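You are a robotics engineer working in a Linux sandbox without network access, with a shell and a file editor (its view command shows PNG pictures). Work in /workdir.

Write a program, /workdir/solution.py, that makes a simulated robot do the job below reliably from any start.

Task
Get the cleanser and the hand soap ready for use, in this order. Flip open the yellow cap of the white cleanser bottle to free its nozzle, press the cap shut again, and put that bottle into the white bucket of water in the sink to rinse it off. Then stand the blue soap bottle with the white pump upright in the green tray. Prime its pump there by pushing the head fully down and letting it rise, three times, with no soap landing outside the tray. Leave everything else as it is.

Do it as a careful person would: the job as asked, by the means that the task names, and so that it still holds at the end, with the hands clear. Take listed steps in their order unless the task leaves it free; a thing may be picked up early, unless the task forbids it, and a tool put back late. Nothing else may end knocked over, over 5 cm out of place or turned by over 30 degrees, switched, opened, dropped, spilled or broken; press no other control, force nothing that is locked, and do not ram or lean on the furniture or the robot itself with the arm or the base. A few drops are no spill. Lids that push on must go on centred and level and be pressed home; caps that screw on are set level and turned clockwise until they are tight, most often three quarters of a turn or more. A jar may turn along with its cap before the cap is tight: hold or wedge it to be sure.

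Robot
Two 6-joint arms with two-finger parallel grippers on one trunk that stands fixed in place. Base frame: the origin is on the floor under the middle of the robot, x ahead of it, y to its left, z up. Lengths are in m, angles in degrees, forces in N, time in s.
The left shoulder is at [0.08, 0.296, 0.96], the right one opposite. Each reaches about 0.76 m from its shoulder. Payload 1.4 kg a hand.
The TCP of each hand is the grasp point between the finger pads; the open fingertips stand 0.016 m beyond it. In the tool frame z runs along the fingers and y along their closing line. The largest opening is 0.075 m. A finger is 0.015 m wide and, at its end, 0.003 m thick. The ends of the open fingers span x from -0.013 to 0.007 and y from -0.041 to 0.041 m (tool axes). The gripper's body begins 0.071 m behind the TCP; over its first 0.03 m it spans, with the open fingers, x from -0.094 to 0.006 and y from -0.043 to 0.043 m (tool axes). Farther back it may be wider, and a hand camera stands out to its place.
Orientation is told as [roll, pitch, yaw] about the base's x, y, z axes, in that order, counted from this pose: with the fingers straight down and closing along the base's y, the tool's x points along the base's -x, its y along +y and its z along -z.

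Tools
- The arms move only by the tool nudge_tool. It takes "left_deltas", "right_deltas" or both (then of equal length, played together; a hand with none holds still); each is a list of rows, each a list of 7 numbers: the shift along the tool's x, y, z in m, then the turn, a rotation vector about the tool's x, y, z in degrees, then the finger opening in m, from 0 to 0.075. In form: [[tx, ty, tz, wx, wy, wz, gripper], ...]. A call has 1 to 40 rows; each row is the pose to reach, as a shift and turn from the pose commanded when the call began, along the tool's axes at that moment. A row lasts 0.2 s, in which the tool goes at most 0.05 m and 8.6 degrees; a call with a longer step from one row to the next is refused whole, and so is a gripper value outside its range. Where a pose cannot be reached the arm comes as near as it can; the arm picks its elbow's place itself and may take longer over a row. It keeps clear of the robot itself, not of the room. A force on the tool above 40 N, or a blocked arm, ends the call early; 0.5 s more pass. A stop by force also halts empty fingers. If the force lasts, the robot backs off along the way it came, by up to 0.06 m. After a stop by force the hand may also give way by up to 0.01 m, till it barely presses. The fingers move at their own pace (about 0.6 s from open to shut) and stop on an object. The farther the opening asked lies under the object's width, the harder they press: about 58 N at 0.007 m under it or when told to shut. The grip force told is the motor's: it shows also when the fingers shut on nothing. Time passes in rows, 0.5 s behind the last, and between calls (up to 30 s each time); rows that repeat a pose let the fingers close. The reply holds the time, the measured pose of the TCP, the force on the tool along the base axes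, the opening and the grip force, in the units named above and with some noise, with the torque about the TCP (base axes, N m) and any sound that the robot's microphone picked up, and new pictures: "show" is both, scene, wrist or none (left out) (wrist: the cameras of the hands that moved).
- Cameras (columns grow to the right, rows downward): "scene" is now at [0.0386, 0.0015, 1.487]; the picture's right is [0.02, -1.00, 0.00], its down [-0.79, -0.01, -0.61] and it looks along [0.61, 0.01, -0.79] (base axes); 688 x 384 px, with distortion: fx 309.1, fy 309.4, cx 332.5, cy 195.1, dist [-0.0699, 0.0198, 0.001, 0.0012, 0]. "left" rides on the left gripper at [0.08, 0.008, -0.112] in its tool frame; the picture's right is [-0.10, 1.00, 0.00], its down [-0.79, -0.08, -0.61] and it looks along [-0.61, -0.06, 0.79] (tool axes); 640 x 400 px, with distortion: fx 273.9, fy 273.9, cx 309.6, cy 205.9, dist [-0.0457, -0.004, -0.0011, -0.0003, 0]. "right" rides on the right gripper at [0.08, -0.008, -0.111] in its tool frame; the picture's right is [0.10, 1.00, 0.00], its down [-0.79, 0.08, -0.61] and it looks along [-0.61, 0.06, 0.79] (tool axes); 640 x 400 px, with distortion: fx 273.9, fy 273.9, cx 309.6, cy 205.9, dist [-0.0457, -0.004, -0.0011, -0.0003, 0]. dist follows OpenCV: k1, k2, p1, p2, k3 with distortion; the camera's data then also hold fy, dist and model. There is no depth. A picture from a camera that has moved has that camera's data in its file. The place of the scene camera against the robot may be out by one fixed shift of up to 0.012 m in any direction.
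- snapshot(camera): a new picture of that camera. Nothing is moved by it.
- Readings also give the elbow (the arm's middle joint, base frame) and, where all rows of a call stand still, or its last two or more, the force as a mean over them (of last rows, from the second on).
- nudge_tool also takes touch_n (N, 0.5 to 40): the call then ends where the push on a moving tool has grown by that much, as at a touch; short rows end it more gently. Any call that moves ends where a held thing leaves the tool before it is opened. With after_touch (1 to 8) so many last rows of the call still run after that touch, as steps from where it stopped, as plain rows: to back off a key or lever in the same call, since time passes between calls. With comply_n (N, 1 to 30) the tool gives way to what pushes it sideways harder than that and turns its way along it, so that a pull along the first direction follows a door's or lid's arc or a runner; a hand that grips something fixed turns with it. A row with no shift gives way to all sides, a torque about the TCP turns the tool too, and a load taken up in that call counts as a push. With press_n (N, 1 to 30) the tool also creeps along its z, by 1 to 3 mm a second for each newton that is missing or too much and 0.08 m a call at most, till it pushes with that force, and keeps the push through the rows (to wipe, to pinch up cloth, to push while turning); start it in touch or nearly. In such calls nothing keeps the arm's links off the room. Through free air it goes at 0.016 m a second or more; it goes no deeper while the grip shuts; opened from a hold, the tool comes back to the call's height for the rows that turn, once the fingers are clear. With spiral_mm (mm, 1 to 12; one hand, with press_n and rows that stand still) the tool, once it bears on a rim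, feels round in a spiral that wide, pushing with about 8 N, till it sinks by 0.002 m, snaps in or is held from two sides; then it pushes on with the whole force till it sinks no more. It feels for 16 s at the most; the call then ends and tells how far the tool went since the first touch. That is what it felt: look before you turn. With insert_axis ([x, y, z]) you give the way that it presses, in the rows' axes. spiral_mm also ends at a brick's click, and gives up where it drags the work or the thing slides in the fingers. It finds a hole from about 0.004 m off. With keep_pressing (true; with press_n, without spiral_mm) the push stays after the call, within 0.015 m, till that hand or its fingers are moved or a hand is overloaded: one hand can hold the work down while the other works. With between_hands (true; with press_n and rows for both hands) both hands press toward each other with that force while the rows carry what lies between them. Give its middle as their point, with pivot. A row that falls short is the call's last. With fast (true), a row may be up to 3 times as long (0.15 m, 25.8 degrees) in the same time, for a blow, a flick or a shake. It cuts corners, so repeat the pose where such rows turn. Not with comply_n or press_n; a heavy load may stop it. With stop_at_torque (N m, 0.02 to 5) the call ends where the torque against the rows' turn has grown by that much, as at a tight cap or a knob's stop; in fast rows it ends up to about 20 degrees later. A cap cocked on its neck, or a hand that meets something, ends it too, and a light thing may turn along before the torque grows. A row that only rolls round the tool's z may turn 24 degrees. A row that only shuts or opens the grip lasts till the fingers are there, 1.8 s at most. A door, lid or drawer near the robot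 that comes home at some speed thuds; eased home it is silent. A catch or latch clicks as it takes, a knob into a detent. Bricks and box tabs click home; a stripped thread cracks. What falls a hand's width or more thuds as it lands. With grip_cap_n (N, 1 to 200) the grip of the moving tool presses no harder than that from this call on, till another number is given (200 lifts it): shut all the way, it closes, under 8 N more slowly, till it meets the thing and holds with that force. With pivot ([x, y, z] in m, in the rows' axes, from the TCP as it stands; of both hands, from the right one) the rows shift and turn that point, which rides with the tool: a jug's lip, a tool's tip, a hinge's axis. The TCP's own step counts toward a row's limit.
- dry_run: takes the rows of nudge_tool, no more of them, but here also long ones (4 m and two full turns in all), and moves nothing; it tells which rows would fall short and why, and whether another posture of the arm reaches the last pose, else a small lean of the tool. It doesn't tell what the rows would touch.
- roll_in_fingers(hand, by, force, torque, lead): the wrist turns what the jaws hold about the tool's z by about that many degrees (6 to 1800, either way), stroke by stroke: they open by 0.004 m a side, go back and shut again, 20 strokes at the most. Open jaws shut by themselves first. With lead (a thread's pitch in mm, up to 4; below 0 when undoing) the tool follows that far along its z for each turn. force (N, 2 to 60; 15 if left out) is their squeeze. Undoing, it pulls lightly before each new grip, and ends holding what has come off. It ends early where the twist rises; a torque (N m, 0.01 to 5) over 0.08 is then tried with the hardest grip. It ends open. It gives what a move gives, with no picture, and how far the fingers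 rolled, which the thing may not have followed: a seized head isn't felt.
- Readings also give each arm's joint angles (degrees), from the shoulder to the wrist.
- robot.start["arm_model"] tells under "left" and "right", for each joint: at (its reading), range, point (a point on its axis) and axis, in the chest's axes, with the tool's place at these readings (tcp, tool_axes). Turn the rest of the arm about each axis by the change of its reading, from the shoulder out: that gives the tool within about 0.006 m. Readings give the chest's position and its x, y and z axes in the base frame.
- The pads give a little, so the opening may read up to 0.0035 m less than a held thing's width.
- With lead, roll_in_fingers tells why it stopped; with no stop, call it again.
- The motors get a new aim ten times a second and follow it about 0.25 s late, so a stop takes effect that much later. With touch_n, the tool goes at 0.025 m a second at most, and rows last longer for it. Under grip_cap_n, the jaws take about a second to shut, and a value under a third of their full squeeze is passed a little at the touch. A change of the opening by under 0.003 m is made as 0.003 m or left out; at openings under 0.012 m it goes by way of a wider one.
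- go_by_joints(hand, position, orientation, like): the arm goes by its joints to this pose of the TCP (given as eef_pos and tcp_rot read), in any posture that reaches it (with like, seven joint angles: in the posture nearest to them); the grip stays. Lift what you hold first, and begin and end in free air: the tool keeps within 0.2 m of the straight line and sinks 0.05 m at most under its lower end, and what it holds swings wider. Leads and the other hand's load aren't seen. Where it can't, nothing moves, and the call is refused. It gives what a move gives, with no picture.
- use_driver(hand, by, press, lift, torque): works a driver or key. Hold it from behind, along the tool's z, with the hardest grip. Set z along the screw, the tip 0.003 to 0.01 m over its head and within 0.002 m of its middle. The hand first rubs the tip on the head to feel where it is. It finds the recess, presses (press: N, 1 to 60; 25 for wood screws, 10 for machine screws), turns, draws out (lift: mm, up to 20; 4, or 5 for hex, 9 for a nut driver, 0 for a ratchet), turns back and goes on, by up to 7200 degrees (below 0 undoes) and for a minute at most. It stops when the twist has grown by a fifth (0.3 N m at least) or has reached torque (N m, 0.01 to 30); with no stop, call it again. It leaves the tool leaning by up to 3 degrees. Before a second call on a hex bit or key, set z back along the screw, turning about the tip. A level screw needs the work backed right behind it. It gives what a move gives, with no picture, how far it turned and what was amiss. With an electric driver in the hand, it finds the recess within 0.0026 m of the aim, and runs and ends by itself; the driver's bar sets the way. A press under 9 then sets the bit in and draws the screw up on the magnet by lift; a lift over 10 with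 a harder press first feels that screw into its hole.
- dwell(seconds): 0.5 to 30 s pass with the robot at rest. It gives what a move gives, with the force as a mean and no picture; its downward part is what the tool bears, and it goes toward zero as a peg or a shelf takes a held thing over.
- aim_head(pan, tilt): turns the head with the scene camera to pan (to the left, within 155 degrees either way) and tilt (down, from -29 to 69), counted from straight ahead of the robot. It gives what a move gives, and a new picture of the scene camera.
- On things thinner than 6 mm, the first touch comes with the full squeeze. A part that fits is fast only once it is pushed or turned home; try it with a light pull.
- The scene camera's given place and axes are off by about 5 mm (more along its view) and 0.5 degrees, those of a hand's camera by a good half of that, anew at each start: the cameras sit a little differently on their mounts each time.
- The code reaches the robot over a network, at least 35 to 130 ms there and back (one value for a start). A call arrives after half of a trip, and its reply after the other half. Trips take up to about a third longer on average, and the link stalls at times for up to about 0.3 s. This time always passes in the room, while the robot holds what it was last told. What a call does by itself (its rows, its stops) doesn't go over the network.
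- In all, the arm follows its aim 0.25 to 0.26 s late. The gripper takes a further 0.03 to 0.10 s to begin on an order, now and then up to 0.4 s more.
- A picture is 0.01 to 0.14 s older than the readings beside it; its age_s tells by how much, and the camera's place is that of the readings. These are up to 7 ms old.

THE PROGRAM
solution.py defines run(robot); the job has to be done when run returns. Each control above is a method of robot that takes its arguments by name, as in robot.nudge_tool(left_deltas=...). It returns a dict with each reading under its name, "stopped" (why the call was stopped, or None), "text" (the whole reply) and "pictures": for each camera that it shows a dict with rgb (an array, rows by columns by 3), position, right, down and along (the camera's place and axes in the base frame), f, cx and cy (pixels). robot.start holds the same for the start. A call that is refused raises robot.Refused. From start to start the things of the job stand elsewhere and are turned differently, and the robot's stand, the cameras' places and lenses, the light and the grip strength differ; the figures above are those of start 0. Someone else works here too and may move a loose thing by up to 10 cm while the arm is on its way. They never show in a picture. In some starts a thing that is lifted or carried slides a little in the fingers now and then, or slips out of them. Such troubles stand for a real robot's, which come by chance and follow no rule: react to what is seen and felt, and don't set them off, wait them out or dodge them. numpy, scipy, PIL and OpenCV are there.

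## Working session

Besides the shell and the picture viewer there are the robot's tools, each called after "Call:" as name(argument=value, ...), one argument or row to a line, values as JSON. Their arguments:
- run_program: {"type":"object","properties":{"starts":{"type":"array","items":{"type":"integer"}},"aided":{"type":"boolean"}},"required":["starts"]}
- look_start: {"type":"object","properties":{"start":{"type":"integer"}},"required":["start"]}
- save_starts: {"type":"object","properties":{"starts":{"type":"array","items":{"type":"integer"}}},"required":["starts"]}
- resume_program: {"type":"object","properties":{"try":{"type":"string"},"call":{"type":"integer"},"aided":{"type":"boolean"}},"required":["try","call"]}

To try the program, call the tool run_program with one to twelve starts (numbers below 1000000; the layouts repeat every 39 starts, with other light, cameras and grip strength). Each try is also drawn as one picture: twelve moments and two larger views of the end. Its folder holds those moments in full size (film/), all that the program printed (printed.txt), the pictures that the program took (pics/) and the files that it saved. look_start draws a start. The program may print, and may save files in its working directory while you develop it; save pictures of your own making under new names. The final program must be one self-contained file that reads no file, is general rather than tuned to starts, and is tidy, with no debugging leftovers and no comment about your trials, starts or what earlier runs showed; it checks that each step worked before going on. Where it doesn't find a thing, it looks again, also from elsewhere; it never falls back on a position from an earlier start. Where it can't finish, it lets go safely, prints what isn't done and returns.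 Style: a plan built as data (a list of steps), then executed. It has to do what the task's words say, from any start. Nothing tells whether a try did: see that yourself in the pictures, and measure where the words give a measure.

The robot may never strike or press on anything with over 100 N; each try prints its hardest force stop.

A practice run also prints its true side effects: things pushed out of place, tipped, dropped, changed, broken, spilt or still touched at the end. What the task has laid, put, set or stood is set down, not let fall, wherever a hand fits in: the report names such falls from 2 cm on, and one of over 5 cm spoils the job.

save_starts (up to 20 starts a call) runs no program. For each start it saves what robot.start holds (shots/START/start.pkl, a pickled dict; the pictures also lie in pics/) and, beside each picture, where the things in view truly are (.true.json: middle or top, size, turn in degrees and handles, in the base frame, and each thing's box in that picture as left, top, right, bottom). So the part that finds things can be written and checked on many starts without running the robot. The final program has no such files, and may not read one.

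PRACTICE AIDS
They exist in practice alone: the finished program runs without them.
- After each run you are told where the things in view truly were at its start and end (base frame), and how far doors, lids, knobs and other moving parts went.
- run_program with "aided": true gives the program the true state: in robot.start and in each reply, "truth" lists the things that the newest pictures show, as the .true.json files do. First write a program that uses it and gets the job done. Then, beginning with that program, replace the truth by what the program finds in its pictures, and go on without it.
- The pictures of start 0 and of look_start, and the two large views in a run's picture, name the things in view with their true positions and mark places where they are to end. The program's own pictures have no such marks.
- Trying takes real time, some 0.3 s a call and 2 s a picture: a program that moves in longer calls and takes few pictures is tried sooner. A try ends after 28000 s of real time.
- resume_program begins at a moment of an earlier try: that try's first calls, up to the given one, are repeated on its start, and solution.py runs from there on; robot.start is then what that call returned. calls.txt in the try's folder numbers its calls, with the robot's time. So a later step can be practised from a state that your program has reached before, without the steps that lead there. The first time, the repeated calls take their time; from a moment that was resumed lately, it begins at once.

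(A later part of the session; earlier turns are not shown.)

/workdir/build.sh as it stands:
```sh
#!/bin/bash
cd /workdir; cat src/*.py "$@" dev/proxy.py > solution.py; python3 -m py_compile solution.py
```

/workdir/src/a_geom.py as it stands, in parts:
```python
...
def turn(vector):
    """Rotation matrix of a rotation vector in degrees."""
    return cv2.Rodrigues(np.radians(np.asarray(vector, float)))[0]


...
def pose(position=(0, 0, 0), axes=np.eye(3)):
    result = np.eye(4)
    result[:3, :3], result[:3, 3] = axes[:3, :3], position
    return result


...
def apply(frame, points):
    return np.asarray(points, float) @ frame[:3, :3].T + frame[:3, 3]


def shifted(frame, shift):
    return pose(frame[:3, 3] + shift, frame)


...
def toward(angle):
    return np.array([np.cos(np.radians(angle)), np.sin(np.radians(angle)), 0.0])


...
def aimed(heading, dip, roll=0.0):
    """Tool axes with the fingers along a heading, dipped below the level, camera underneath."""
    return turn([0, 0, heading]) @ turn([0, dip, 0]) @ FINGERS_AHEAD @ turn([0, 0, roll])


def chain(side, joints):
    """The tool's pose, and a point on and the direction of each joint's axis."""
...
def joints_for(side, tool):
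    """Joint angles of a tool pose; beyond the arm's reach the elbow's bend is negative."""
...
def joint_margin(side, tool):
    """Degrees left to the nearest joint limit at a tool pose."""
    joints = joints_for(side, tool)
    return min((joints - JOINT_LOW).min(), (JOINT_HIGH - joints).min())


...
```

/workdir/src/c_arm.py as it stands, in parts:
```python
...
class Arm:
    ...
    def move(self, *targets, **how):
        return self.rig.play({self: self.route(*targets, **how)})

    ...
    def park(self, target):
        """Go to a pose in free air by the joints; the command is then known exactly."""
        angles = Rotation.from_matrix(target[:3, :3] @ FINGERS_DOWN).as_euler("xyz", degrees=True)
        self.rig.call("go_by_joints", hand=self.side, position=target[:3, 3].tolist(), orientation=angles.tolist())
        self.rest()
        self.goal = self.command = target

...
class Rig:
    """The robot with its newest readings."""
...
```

Call:
run_program(
  starts=[24,6],
  aided=true,
)

```text
start 24: the program ran to its end; ended at 24 s after 36 calls; force stops 0; side effects: none; picture: runs/009_start24/film.png
truly, at the start (base frame, m): cream cleanser flip lid middle [0.591, -0.205, 1.038], turned to -0.0 degrees (shut 0.0, open 150.0); cream cleanser middle [0.591, -0.205, 0.931], turned -93.0 degrees; bucket middle [0.603, 0.079, 0.751], turned -84.0 degrees; hand soap bottle middle [0.697, -0.204, 0.894], turned 143.0 degrees; peg tray top [0.557, -0.378, 0.918], turned 179.0 degrees; hand soap pump middle [0.7, -0.205, 0.976], slid to -0.0 (shut 0.0, open 0.009); soil level dial middle [0.531, -0.554, 1.024], turned to 76.0 degrees (shut 0.0, open 114.0); peg tray middle [0.557, -0.378, 0.934], turned 179.0 degrees; wash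 temperature dial middle [0.531, -0.662, 1.024], turned to 76.0 degrees (shut 0.0, open 114.0); washer lid middle [0.217, -0.811, 0.911], turned to -0.0 degrees (shut 0.0, open 103.0); outlet test button middle [0.613, 0.493, 1.168], slid to -0.0 (shut 0.0, open 0.002); outlet reset button middle [0.613, 0.493, 1.177], slid to -0.0 (shut 0.0, open 0.002); measuring cup middle [0.677, 0.412, 0.957], turned -63.0 degrees; night light middle [0.614, 0.48, 1.216], turned 0.0 degrees
truly, at the end (base frame, m): cream cleanser flip lid middle [0.603, -0.204, 1.045], turned to 19.2 degrees (shut 0.0, open 150.0); cream cleanser middle [0.601, -0.204, 0.931], turned -93.0 degrees; bucket middle [0.603, 0.079, 0.751], turned -84.0 degrees; hand soap bottle middle [0.709, -0.202, 0.894], turned 155.0 degrees; peg tray top [0.557, -0.378, 0.918], turned 179.0 degrees; hand soap pump middle [0.713, -0.202, 0.976], slid to -0.0 (shut 0.0, open 0.009); peg tray middle [0.557, -0.378, 0.934], turned 179.0 degrees; bucket handle middle [0.617, -0.056, 0.886], turned to -0.0 degrees (shut 0.0, open 164.0); castile soap pump middle [0.796, -0.183, 0.98], slid to -0.0 (shut 0.0, open 0.009); castile soap bottle middle [0.801, -0.184, 0.897], turned -90.0 degrees; soil level dial middle [0.531, -0.554, 1.024], turned to 76.0 degrees (shut 0.0, open 114.0); swivel spout middle [0.764, 0.088, 1.019], turned to 35.5 degrees (shut -35.0, open 60.0); tall plastic cup middle [0.615, -0.132, 0.695], turned -90.0 degrees; outlet test button middle [0.613, 0.493, 1.168], slid to -0.0 (shut 0.0, open 0.002); outlet reset button middle [0.613, 0.493, 1.177], slid to -0.0 (shut 0.0, open 0.002); measuring cup middle [0.677, 0.412, 0.957], turned -63.0 degrees
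truly, parts that move: cream cleanser flip lid turns from 0 (shut) to 150 (open) degrees: -0 at the start, -0 to 33.8 on the way, 19.2 at the end; hand soap pump slides from 0 (shut) to 9 (open) mm: -0 at the start, -0 to -0 on the way, -0 at the end; soil level dial turns from 0 (shut) to 114 (open) degrees: 76 at the start, 76 to 76 on the way, 76 at the end; wash temperature dial turns from 0 (shut) to 114 (open) degrees: 76 at the start, 76 to 76 on the way, 76 at the end; washer lid turns from 0 (shut) to 103 (open) degrees: -0 at the start, -0 to -0 on the way, -0 at the end; outlet test button slides from 0 (shut) to 2 (open) mm: -0 at the start, -0 to -0 on the way, -0 at the end; outlet reset button slides from 0 (shut) to 2 (open) mm: -0 at the start, -0 to -0 on the way, -0 at the end; washer cycle dial turns from 0 (shut) to 225 (open) degrees: 0 at the start, 0 to 0 on the way, 0 at the end
[ 0.5834 -0.2038  1.0451] [-0.0013  0.0041  1.    ]
[ 0.5853 -0.2061  1.048 ] [-0.1876 -0.0006  0.9823]
  T 14 lid [0.591, -0.205, 1.038] -0.0 body [0.591, -0.205, 0.931] -93.0 0 err [ 1.6 -0.7  4.1] strain [ 0.1  0.4 -0.2 -0.4 -0.1 -0.1] 0.075
  T 16 lid [0.59, -0.207, 1.039] -0.0 body [0.591, -0.206, 0.931] -93.0 0 err [ 1.7 -0.3  4. ] strain [ 0.   0.3 -0.2 -0.4 -0.1 -0.2] 0.0387
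  T 18 lid [0.591, -0.207, 1.039] 0.0 body [0.591, -0.206, 0.931] -93.0 0 err [1.5 0.9 5.6] strain [-0.1 -0.7 -1.1 -4.  -0.3 -0.2] 0.0387 3
  T 20 lid [0.591, -0.207, 1.039] 0.0 body [0.591, -0.206, 0.931] -93.0 0 err [1.9 0.5 6.6] strain [-0.1 -1.4 -1.7 -6.3 -0.3 -0.1] 0.0387 5
  T 22 lid [0.591, -0.207, 1.039] 0.4 body [0.592, -0.206, 0.931] -93.0 1 err [ 2.1 -0.5  7.7] strain [ 0.  -2.1 -2.3 -8.7 -0.4 -0.1] 0.0387 7
  T 24 lid [0.593, -0.206, 1.043] 0.3 body [0.595, -0.205, 0.935] -93.0 1 err [ 4.   0.1 11.9] strain [ 0.  -2.6 -2.7 -9.5 -0.6 -0.1] 0.0387 8.5
  T 26 lid [0.592, -0.204, 1.054] 0.5 body [0.589, -0.201, 0.946] -93.0 2 err [ 3.7  1.1 20.9] strain [-0.2 -1.6 -3.2 -7.2 -0.3  0.3] 0.0387 5
  T 28 lid [0.593, -0.204, 1.055] 0.8 body [0.581, -0.201, 0.948] -93.0 7 err [ 4.7  1.3 19.6] strain [-0.3 -1.9 -2.8 -7.1 -0.1  0.6] 0.0387 10
  T 30 lid [0.59, -0.205, 1.051] 33.8 body [0.626, -0.206, 0.938] -93.0 20 err [ 1.9  0.1 14.5] strain [-0.1 -1.7 -3.2 -7.3 -0.6  0.5] 0.0387 15
  T 32 lid [0.588, -0.206, 1.046] 19.3 body [0.594, -0.205, 0.932] -93.0 4 err [-0.9  0.4  6.1] strain [-0.2  0.9 -0.3 -0.2  0.1  0.3] 0.0387
  T 34 lid [0.61, -0.205, 1.045] 19.3 body [0.605, -0.204, 0.931] -93.0 1 err [-1.1  0.8  6.6] strain [-0.2  1.  -0.3 -0.3 -0.1  0.4] 0.0747
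  T 36 lid [0.605, -0.204, 1.045] 19.2 body [0.602, -0.204, 0.931] -93.0 0 err [2.2 1.9 2.2] strain [ 0.1 -0.8  0.8 -0.7 -0.2  0.2] 0.0747

start 6: the program ran to its end; ended at 31 s after 37 calls; force stops 0; side effects: none; picture: runs/009_start6/film.png
truly, at the start (base frame, m): cream cleanser flip lid middle [0.603, -0.205, 1.038], turned to -0.0 degrees (shut 0.0, open 150.0); cream cleanser middle [0.603, -0.205, 0.931], turned -9.0 degrees; bucket middle [0.653, 0.079, 0.751], turned -84.0 degrees; hand soap bottle middle [0.727, -0.212, 0.894], turned 100.0 degrees; hand soap pump middle [0.728, -0.215, 0.976], slid to -0.0 (shut 0.0, open 0.009); peg tray middle [0.509, -0.357, 0.934], turned 170.0 degrees; bucket handle middle [0.667, -0.056, 0.886], turned to -0.0 degrees (shut 0.0, open 164.0); tall plastic cup middle [0.665, -0.132, 0.695], turned -90.0 degrees; soil level dial middle [0.581, -0.554, 1.024], turned to 76.0 degrees (shut 0.0, open 114.0)
truly, at the end (base frame, m): cream cleanser flip lid middle [0.606, -0.173, 1.051], turned to 114.8 degrees (shut 0.0, open 150.0); cream cleanser middle [0.604, -0.205, 0.931], turned -4.0 degrees; bucket middle [0.653, 0.079, 0.751], turned -84.0 degrees; hand soap bottle middle [0.727, -0.212, 0.894], turned 100.0 degrees; hand soap pump middle [0.728, -0.215, 0.976], slid to -0.0 (shut 0.0, open 0.009); bucket handle middle [0.667, -0.056, 0.886], turned to -0.0 degrees (shut 0.0, open 164.0); peg tray middle [0.509, -0.357, 0.934], turned 170.0 degrees; castile soap pump middle [0.846, -0.183, 0.98], slid to -0.0 (shut 0.0, open 0.009); castile soap bottle middle [0.851, -0.184, 0.897], turned -90.0 degrees; swivel spout middle [0.814, 0.088, 1.019], turned to 35.5 degrees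 (shut -35.0, open 60.0); tall plastic cup middle [0.665, -0.132, 0.695], turned -90.0 degrees; soil level dial middle [0.581, -0.554, 1.024], turned to 76.0 degrees (shut 0.0, open 114.0); cold tap handle middle [0.877, 0.075, 0.969], turned to 0.0 degrees (shut 0.0, open 80.0)
truly, parts that move: cream cleanser flip lid turns from 0 (shut) to 150 (open) degrees: -0 at the start, -0 to 118.6 on the way, 114.8 at the end; hand soap pump slides from 0 (shut) to 9 (open) mm: -0 at the start, -0 to -0 on the way, -0 at the end; bucket handle turns from 0 (shut) to 164 (open) degrees: -0 at the start, -0 to -0 on the way, -0 at the end; soil level dial turns from 0 (shut) to 114 (open) degrees: 76 at the start, 76 to 76 on the way, 76 at the end; wash temperature dial turns from 0 (shut) to 114 (open) degrees: 76 at the start, 76 to 76 on the way, 76 at the end; castile soap pump slides from 0 (shut) to 9 (open) mm: -0 at the start, -0 to -0 on the way, -0 at the end; swivel spout turns from -35 (shut) to 60 (open) degrees: 35.5 at the start, 35.5 to 35.5 on the way, 35.5 at the end; cold tap handle turns from 0 (shut) to 80 (open) degrees: 0 at the start, 0 to 0 on the way, 0 at the end
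[ 0.5895 -0.1984  1.0664] [-0.1362  0.0034  0.9907]
[ 0.5894 -0.2005  1.0653] [-0.2143  0.0082  0.9767]
  T 11 lid [0.603, -0.205, 1.038] -0.0 body [0.603, -0.205, 0.931] -9.0 0 err [ 0.3 -0.3 -0.2] strain [-0.1  0.1 -0.3 -0.3  0.3 -0.5] 0.0751
  T 13 lid [0.603, -0.205, 1.038] 0.1 body [0.603, -0.205, 0.931] -9.0 0 err [ 0.6 -0.5 -0.3] strain [-0.1  0.1 -0.3 -0.3  0.1 -0.4] 0.0429
  T 15 lid [0.604, -0.205, 1.041] 6.4 body [0.603, -0.205, 0.931] -8.0 0 err [-0.1  1.3 -0.7] strain [ 0.2  0.5 -0.7  0.2 -0.9 -0.5] 0.0429 6
  T 17 lid [0.603, -0.204, 1.043] 12.9 body [0.603, -0.205, 0.931] -8.0 0 err [-0.8  0.9 -0.9] strain [ 0.1  0.5 -0.7  0.1 -0.3 -0.4] 0.0429 12
  T 19 lid [0.604, -0.204, 1.045] 18.8 body [0.603, -0.205, 0.931] -7.0 0 err [-1.   0.9 -1. ] strain [ 0.2  0.6 -0.8 -0.  -0.6 -0.7] 0.0429 18
  T 21 lid [0.604, -0.202, 1.047] 25.1 body [0.603, -0.205, 0.931] -7.0 0 err [-1.2  1.5 -1.1] strain [ 0.   0.4 -0.5 -0.4 -0.3 -0.4] 0.0429 24
  T 23 lid [0.605, -0.201, 1.049] 33.0 body [0.604, -0.206, 0.931] -6.0 0 err [-1.5  0.9 -1.3] strain [ 0.1  0.6 -0.7 -1.3 -0.5 -0.8] 0.0429 32
  T 25 lid [0.607, -0.198, 1.052] 46.3 body [0.604, -0.206, 0.931] -5.0 1 err [-2.   0.5 -1.8] strain [ 0.1  0.6 -1.  -1.1 -0.3 -0.7] 0.0429 45
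  T 27 lid [0.611, -0.194, 1.055] 61.9 body [0.606, -0.207, 0.931] -4.0 2 err [-1.   0.8 -2.3] strain [ 0.1  0.3 -0.6 -1.4 -0.  -0.4] 0.0429 60
  T 29 lid [0.615, -0.187, 1.056] 81.5 body [0.608, -0.207, 0.932] -3.0 3 err [-0.3  0.4 -3.3] strain [ 0.2  0.4  0.1 -1.2 -0.3 -0.9] 0.0429 80
  T 31 lid [0.62, -0.177, 1.055] 100.3 body [0.61, -0.206, 0.932] -4.0 4 err [-0.4  2.4 -4.1] strain [ 0.   0.4 -0.2 -0.7 -0.4 -1.6] 0.0429 100
  T 33 lid [0.623, -0.168, 1.051] 118.6 body [0.611, -0.204, 0.933] -6.0 4 err [ 1.   1.6 -4.8] strain [-0.2  0.6  0.4 -2.4  0.6 -2.1] 0.0429 120
  T 35 lid [0.607, -0.174, 1.051] 114.8 body [0.604, -0.206, 0.931] -6.0 0 err [ 0.7  1.7 -1.9] strain [-0.2  0.6  0.3 -1.3  0.4 -0.9] 0.0751
  T 37 lid [0.606, -0.174, 1.052] 114.8 body [0.604, -0.206, 0.931] -4.0 0 err [ 1.8  1.4 -3.4] strain [ 0.2 -0.8  0.4 -0.8 -0.6 -0.5] 0.0751
```

```bash
cd /workdir; cat > dev/r3.py <<'E'
import sys; sys.path.insert(0,'src')
from a_geom import *
np.set_printoptions(precision=3,suppress=True,linewidth=200)
def hand(w):
    S=[]
    for s in(-1,1):
        y=s*(w/2)
        S+=[(0,y,.01,.006),(-.006,y+s*.003,-.01,.012),(-.008,y+s*.017,-.045,.017),(-.04,y+s*.017,-.045,.017),(-.078,y+s*.017,-.05,.017),(-.008,s*.03,-.068,.015),(-.08,s*.03,-.068,.015)]
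    S+=[(-.045,0,z,.03) for z in(-.09,-.12,-.15,-.18)]+[(x,0,-.112,.007) for x in(0,.02,.04,.06)]+[(.081,0,-.112,.018)]
    return np.array(S)
def rbox(p,hx,hy,r):
    q=np.abs(p)-[hx-r,hy-r]; return np.linalg.norm(np.maximum(q,0),axis=-1)+np.minimum(q.max(-1),0)-r
def bucket(P,c,yaw):
    q=(P-[c[0],c[1],0])@turn([0,0,yaw]); t=np.clip((q[...,2]-.625)/.255,0,1)
    d=rbox(q[...,:2],.172,.118,.085)+(1-t)*.028
    return np.hypot(np.maximum(np.abs(d-.01)-.01,0),np.maximum(q[...,2]-.89,0)),d
def sink(P,o):
    d=-rbox(P[...,:2]-o-[.635,.06],.195,.3,.03)
    return np.hypot(np.maximum(d,0),np.maximum(P[...,2]-.925,0))
H=hand(0.06)
def score(h,x,c,yaw,o,gh):
    fx,fy,hd,dip=x
    foot=np.array([c[0]+fx,c[1]+fy,.627]); T=pose(foot+[0,0,gh],aimed(hd,dip))
    q=joints_for(h,T); m=min(joint_margin(h,T)-3,q[2]-12)
    if m<0: return -1+m/100,0,0,q
    _,P,_=chain(h,q)
    S=np.vstack([apply(T,H[:,:3]),P[3],(P[3]*3+P[2])/4,(P[3]+P[2])/2]);r=np.r_[H[:,3],.042,.035,.035]
    cl=min((bucket(S,c,yaw)[0]-r).min(),(sink(S,o)-r).min())
    fc=-bucket(foot+np.array([toward(hd)*.02,-toward(hd)*.02]),c,yaw)[1].max()-.022
    return min(cl,fc),cl,fc,q
if __name__=='__main__':
  rng=np.random.default_rng(0)
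  for c,yaw,o in [((.653,.079),-84,(0,0)),((.653,.029),-84,(0,-.05)),((.753,.079),-84,(.1,0)),((.703,.079),-84,(.05,0)),((.703,.029),-84,(.05,-.05)),((.647,.115),93,(0,0)),((.632,.079),-1,(0,0))]:
    for h in('left','right'):
        f=lambda x:-score(h,x*[.001,.001,1,1],c,yaw,np.array(o),.185)[0]
        X=rng.uniform([-100,-110,-90,15],[60,110,90,45],(3000,4)); v=np.array([f(x) for x in X])
        r=min((minimize(f,X[i],method='Nelder-Mead',options=dict(maxfev=300),bounds=[(-200,200)]*3+[(15,45)]) for i in np.argsort(v)[:4]),key=lambda r:r.fun)
        print(c,yaw,h,r.x.round(),*[np.round(a,3) for a in score(h,r.x*[.001,.001,1,1],c,yaw,np.array(o),.185)],flush=True)
E
time python3 dev/r3.py
```

```text
(0.653, 0.079) -84 left [ 14. -35. -64.  28.] 0.05 0.05 0.051 [-14.514 -18.472  33.718  24.661 -42.061  29.261]
(0.653, 0.079) -84 right [13.  4. 57. 22.] 0.014 0.014 0.042 [ 26.844  -8.74   20.66   13.554  27.276 -12.316]
(0.653, 0.029) -84 left [  8. -35. -63.  30.] 0.044 0.044 0.057 [-19.816 -15.486  27.465  26.055 -36.482  24.943]
(0.653, 0.029) -84 right [-2. 24. 69. 24.] 0.026 0.026 0.059 [ 22.912 -11.227  22.897  21.092  40.663 -22.749]
(0.753, 0.079) -84 left [-59.  59.   9.  38.] -0.004 -0.004 -0.004 [-18.642 -23.412  38.803  26.096  21.76  -18.151]
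(0.753, 0.079) -84 right [ -29. -104.   14.   29.] -0.01 -0.01 0.004 [24.182 -6.84  12.    24.643 -8.663  4.931]
(0.703, 0.079) -84 left [-11. -29. -63.  27.] 0.025 0.025 0.047 [-13.36   -8.228  13.95   32.559 -42.748  28.178]
(0.703, 0.079) -84 right [-26. -98.  26.  34.] -0.007 -0.007 0.01 [ 24.142 -22.184  39.731  16.746   1.833  -1.249]
(0.703, 0.029) -84 left [ -3. -13. -56.  27.] 0.016 0.016 0.055 [-17.366  -6.592  12.     27.502 -33.758  19.78 ]
(0.703, 0.029) -84 right [-45. -78.   6.  38.] -0.004 -0.004 -0.004 [ 25.868 -26.957  46.273  20.39  -15.515  12.523]
(0.647, 0.115) 93 left [ 13. -51. -69.  26.] 0.051 0.051 0.052 [-11.702 -19.022  35.319  26.451 -49.279  35.013]
(0.647, 0.115) 93 right [-27.  13.  72.  22.] 0.009 0.009 0.035 [ 29.79   -6.093  14.893  19.545  38.895 -18.713]
(0.632, 0.079) -1 left [44. -3. -5. 45.] 0.051 0.051 0.058 [-22.163 -18.139  24.526  39.91   12.013 -12.286]
(0.632, 0.079) -1 right [15.  9. 26. 34.] 0.03 0.03 0.05 [34.946 -9.783 14.444 30.089 -7.738  5.336]
real	0m9.861s
user	0m9.936s
sys	0m0.060s
```

```bash
cd /workdir; cat > dev/e2.py <<'E'
def main(robot):
    rig=Rig(robot); a=rig.right
    a.move(shifted(a.pose,[0,0,1.06-a.pose[2,3]]))
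    a.park(pose([0.3,-0.45,1.1],aimed(0,50)))
    robot.aim_head(pan=-12,tilt=48)
    c=np.array(robot.T['cream cleanser flip lid']['centre'])+[0,0,.005]
    rng=np.random.default_rng(1); n=0
    while n<22:
        R=aimed(rng.uniform(-30,55),rng.uniform(15,65),rng.uniform(-50,50) if n%2 else 0)
        v=np.array([rng.uniform(-.02,.06),rng.uniform(-.06,.06),rng.uniform(.03,.2)])
        T=pose(c-R@v,R); cam=apply(T,[.08,0,-.112])
        if joint_margin('right',T)<12 or T[2,3]<1.075 or cam[2]<1.04: continue
        a.move(T,speed=.15); robot.snapshot(camera='right'); n+=1
E
./build.sh dev/e2.py
```

```text
(no output)
```

Call:
run_program(
  starts=[6,4,12,1],
  aided=true,
)

```text
start 6: the program ran to its end; ended at 58 s after 47 calls; force stops 0; side effects: none; picture: runs/010_start6/film.png
truly, at the start (base frame, m): cream cleanser flip lid middle [0.603, -0.205, 1.038], turned to -0.0 degrees (shut 0.0, open 150.0); cream cleanser middle [0.603, -0.205, 0.931], turned -9.0 degrees; bucket middle [0.653, 0.079, 0.751], turned -84.0 degrees; hand soap bottle middle [0.727, -0.212, 0.894], turned 100.0 degrees; hand soap pump middle [0.728, -0.215, 0.976], slid to -0.0 (shut 0.0, open 0.009); peg tray middle [0.509, -0.357, 0.934], turned 170.0 degrees; bucket handle middle [0.667, -0.056, 0.886], turned to -0.0 degrees (shut 0.0, open 164.0); tall plastic cup middle [0.665, -0.132, 0.695], turned -90.0 degrees; soil level dial middle [0.581, -0.554, 1.024], turned to 76.0 degrees (shut 0.0, open 114.0)
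truly, at the end (base frame, m): cream cleanser flip lid middle [0.603, -0.205, 1.038], turned to -0.0 degrees (shut 0.0, open 150.0); cream cleanser middle [0.603, -0.205, 0.931], turned -9.0 degrees; bucket middle [0.653, 0.079, 0.751], turned -84.0 degrees; hand soap bottle middle [0.727, -0.212, 0.894], turned 100.0 degrees; peg tray top [0.509, -0.357, 0.918], turned 170.0 degrees; hand soap pump middle [0.728, -0.215, 0.976], slid to -0.0 (shut 0.0, open 0.009); bucket handle middle [0.667, -0.056, 0.886], turned to -0.0 degrees (shut 0.0, open 164.0); peg tray middle [0.509, -0.357, 0.934], turned 170.0 degrees; castile soap pump middle [0.846, -0.183, 0.98], slid to -0.0 (shut 0.0, open 0.009); castile soap bottle middle [0.851, -0.184, 0.897], turned -90.0 degrees; swivel spout middle [0.814, 0.088, 1.019], turned to 35.5 degrees (shut -35.0, open 60.0); soil level dial middle [0.581, -0.554, 1.024], turned to 76.0 degrees (shut 0.0, open 114.0); cold tap handle middle [0.877, 0.075, 0.969], turned to 0.0 degrees (shut 0.0, open 80.0); tall plastic cup middle [0.665, -0.132, 0.695], turned -90.0 degrees
truly, parts that move: cream cleanser flip lid turns from 0 (shut) to 150 (open) degrees: -0 at the start, -0 to -0 on the way, -0 at the end; hand soap pump slides from 0 (shut) to 9 (open) mm: -0 at the start, -0 to -0 on the way, -0 at the end; bucket handle turns from 0 (shut) to 164 (open) degrees: -0 at the start, -0 to -0 on the way, -0 at the end; soil level dial turns from 0 (shut) to 114 (open) degrees: 76 at the start, 76 to 76 on the way, 76 at the end; wash temperature dial turns from 0 (shut) to 114 (open) degrees: 76 at the start, 76 to 76 on the way, 76 at the end; washer lid turns from 0 (shut) to 103 (open) degrees: -0 at the start, -0 to -0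 on the way, -0 at the end; castile soap pump slides from 0 (shut) to 9 (open) mm: -0 at the start, -0 to -0 on the way, -0 at the end; swivel spout turns from -35 (shut) to 60 (open) degrees: 35.5 at the start, 35.5 to 35.5 on the way, 35.5 at the end

start 4: the program ran to its end; ended at 62 s after 47 calls; force stops 0; side effects: none; picture: runs/010_start4/film.png
truly, at the start (base frame, m): cream cleanser flip lid middle [0.544, -0.205, 1.038], turned to -0.0 degrees (shut 0.0, open 150.0); cream cleanser middle [0.544, -0.205, 0.931], turned -1.0 degrees; bucket middle [0.653, 0.079, 0.751], turned -84.0 degrees; hand soap bottle middle [0.759, -0.211, 0.894], turned -132.0 degrees; hand soap pump middle [0.76, -0.208, 0.976], slid to -0.0 (shut 0.0, open 0.009); peg tray middle [0.5, -0.365, 0.934], turned 0.0 degrees; bucket handle middle [0.667, -0.056, 0.886], turned to -0.0 degrees (shut 0.0, open 164.0); tall plastic cup middle [0.665, -0.132, 0.695], turned -90.0 degrees; soil level dial middle [0.581, -0.554, 1.024], turned to 76.0 degrees (shut 0.0, open 114.0)
truly, at the end (base frame, m): cream cleanser flip lid middle [0.544, -0.205, 1.038], turned to -0.0 degrees (shut 0.0, open 150.0); cream cleanser middle [0.544, -0.205, 0.931], turned -1.0 degrees; bucket middle [0.653, 0.079, 0.751], turned -84.0 degrees; hand soap bottle middle [0.759, -0.211, 0.894], turned -132.0 degrees; peg tray top [0.5, -0.365, 0.918], turned 0.0 degrees; hand soap pump middle [0.76, -0.208, 0.976], slid to -0.0 (shut 0.0, open 0.009); peg tray middle [0.5, -0.365, 0.934], turned 0.0 degrees; bucket handle middle [0.667, -0.056, 0.886], turned to -0.0 degrees (shut 0.0, open 164.0); castile soap pump middle [0.846, -0.183, 0.98], slid to -0.0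 (shut 0.0, open 0.009); castile soap bottle middle [0.851, -0.184, 0.897], turned -90.0 degrees; swivel spout middle [0.814, 0.088, 1.019], turned to 35.5 degrees (shut -35.0, open 60.0); tall plastic cup middle [0.665, -0.132, 0.695], turned -90.0 degrees
truly, parts that move: cream cleanser flip lid turns from 0 (shut) to 150 (open) degrees: -0 at the start, -0 to -0 on the way, -0 at the end; hand soap pump slides from 0 (shut) to 9 (open) mm: -0 at the start, -0 to -0 on the way, -0 at the end; bucket handle turns from 0 (shut) to 164 (open) degrees: -0 at the start, -0 to -0 on the way, -0 at the end; soil level dial turns from 0 (shut) to 114 (open) degrees: 76 at the start, 76 to 76 on the way, 76 at the end; wash temperature dial turns from 0 (shut) to 114 (open) degrees: 76 at the start, 76 to 76 on the way, 76 at the end; washer lid turns from 0 (shut) to 103 (open) degrees: -0 at the start, -0 to -0 on the way, -0 at the end; castile soap pump slides from 0 (shut) to 9 (open) mm: -0 at the start, -0 to -0 on the way, -0 at the end; swivel spout turns from -35 (shut) to 60 (open) degrees: 35.5 at the start, 35.5 to 35.5 on the way, 35.5 at the end

start 12: the program ran to its end; ended at 60 s after 47 calls; force stops 0; side effects: none; picture: runs/010_start12/film.png
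truly, at the start (base frame, m): cream cleanser flip lid middle [0.584, -0.206, 1.038], turned to -0.0 degrees (shut 0.0, open 150.0); cream cleanser middle [0.584, -0.206, 0.931], turned 34.0 degrees; bucket middle [0.653, 0.079, 0.751], turned -84.0 degrees; hand soap bottle middle [0.745, -0.214, 0.894], turned 132.0 degrees; hand soap pump middle [0.748, -0.216, 0.976], slid to -0.0 (shut 0.0, open 0.009); peg tray middle [0.567, -0.376, 0.934], turned -3.0 degrees; bucket handle middle [0.667, -0.056, 0.886], turned to -0.0 degrees (shut 0.0, open 164.0); tall plastic cup middle [0.665, -0.132, 0.695], turned -90.0 degrees; soil level dial middle [0.581, -0.554, 1.024], turned to 76.0 degrees (shut 0.0, open 114.0)
truly, at the end (base frame, m): cream cleanser flip lid middle [0.584, -0.206, 1.038], turned to -0.0 degrees (shut 0.0, open 150.0); cream cleanser middle [0.584, -0.206, 0.931], turned 34.0 degrees; bucket middle [0.653, 0.079, 0.751], turned -84.0 degrees; hand soap bottle middle [0.745, -0.214, 0.894], turned 132.0 degrees; peg tray top [0.567, -0.376, 0.918], turned -3.0 degrees; hand soap pump middle [0.748, -0.216, 0.976], slid to -0.0 (shut 0.0, open 0.009); peg tray middle [0.567, -0.376, 0.934], turned -3.0 degrees; bucket handle middle [0.667, -0.056, 0.886], turned to -0.0 degrees (shut 0.0, open 164.0); castile soap pump middle [0.846, -0.183, 0.98], slid to -0.0 (shut 0.0, open 0.009); castile soap bottle middle [0.851, -0.184, 0.897], turned -90.0 degrees; swivel spout middle [0.814, 0.088, 1.019], turned to 35.5 degrees (shut -35.0, open 60.0); soil level dial middle [0.581, -0.554, 1.024], turned to 76.0 degrees (shut 0.0, open 114.0); cold tap handle middle [0.877, 0.075, 0.969], turned to 0.0 degrees (shut 0.0, open 80.0); tall plastic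 cup middle [0.665, -0.132, 0.695], turned -90.0 degrees
truly, parts that move: cream cleanser flip lid turns from 0 (shut) to 150 (open) degrees: -0 at the start, -0 to -0 on the way, -0 at the end; hand soap pump slides from 0 (shut) to 9 (open) mm: -0 at the start, -0 to -0 on the way, -0 at the end; bucket handle turns from 0 (shut) to 164 (open) degrees: -0 at the start, -0 to -0 on the way, -0 at the end; soil level dial turns from 0 (shut) to 114 (open) degrees: 76 at the start, 76 to 76 on the way, 76 at the end; wash temperature dial turns from 0 (shut) to 114 (open) degrees: 76 at the start, 76 to 76 on the way, 76 at the end; washer lid turns from 0 (shut) to 103 (open) degrees: -0 at the start, -0 to -0 on the way, -0 at the end; castile soap pump slides from 0 (shut) to 9 (open) mm: -0 at the start, -0 to -0 on the way, -0 at the end; swivel spout turns from -35 (shut) to 60 (open) degrees: 35.5 at the start, 35.5 to 35.5 on the way, 35.5 at the end

start 1: the program ran to its end; ended at 58 s after 47 calls; force stops 0; side effects: none; picture: runs/010_start1/film.png
truly, at the start (base frame, m): cream cleanser flip lid middle [0.613, -0.207, 1.038], turned to -0.0 degrees (shut 0.0, open 150.0); cream cleanser middle [0.613, -0.207, 0.931], turned 10.0 degrees; bucket middle [0.753, 0.079, 0.751], turned -84.0 degrees; hand soap bottle middle [0.78, -0.218, 0.894], turned 119.0 degrees; hand soap pump middle [0.782, -0.22, 0.976], slid to -0.0 (shut 0.0, open 0.009); peg tray middle [0.571, -0.371, 0.934], turned -179.0 degrees; measuring cup middle [0.827, 0.412, 0.957], turned -63.0 degrees
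truly, at the end (base frame, m): cream cleanser flip lid middle [0.613, -0.207, 1.038], turned to -0.0 degrees (shut 0.0, open 150.0); cream cleanser middle [0.613, -0.207, 0.931], turned 10.0 degrees; bucket middle [0.753, 0.079, 0.751], turned -84.0 degrees; hand soap bottle middle [0.78, -0.218, 0.894], turned 119.0 degrees; peg tray top [0.571, -0.371, 0.918], turned -179.0 degrees; hand soap pump middle [0.782, -0.22, 0.976], slid to -0.0 (shut 0.0, open 0.009); peg tray middle [0.571, -0.371, 0.934], turned -179.0 degrees; soil level dial middle [0.681, -0.554, 1.024], turned to 76.0 degrees (shut 0.0, open 114.0); bucket handle middle [0.767, -0.056, 0.886], turned to -0.0 degrees (shut 0.0, open 164.0); measuring cup middle [0.827, 0.412, 0.957], turned -63.0 degrees
truly, parts that move: cream cleanser flip lid turns from 0 (shut) to 150 (open) degrees: -0 at the start, -0 to -0 on the way, -0 at the end; hand soap pump slides from 0 (shut) to 9 (open) mm: -0 at the start, -0 to -0 on the way, -0 at the end; soil level dial turns from 0 (shut) to 114 (open) degrees: 76 at the start, 76 to 76 on the way, 76 at the end; washer lid turns from 0 (shut) to 103 (open) degrees: -0 at the start, -0 to -0 on the way, -0 at the end; wash temperature dial turns from 0 (shut) to 114 (open) degrees: 76 at the start, 76 to 76 on the way, 76 at the end; bucket handle turns from 0 (shut) to 164 (open) degrees: -0 at the start, -0 to -0 on the way, -0 at the end; castile soap pump slides from 0 (shut) to 9 (open) mm: -0 at the start, -0 to -0 on the way, -0 at the end; swivel spout turns from -35 (shut) to 60 (open) degrees: 35.5 at the start, 35.5 to 35.5 on the way, 35.5 at the end
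```

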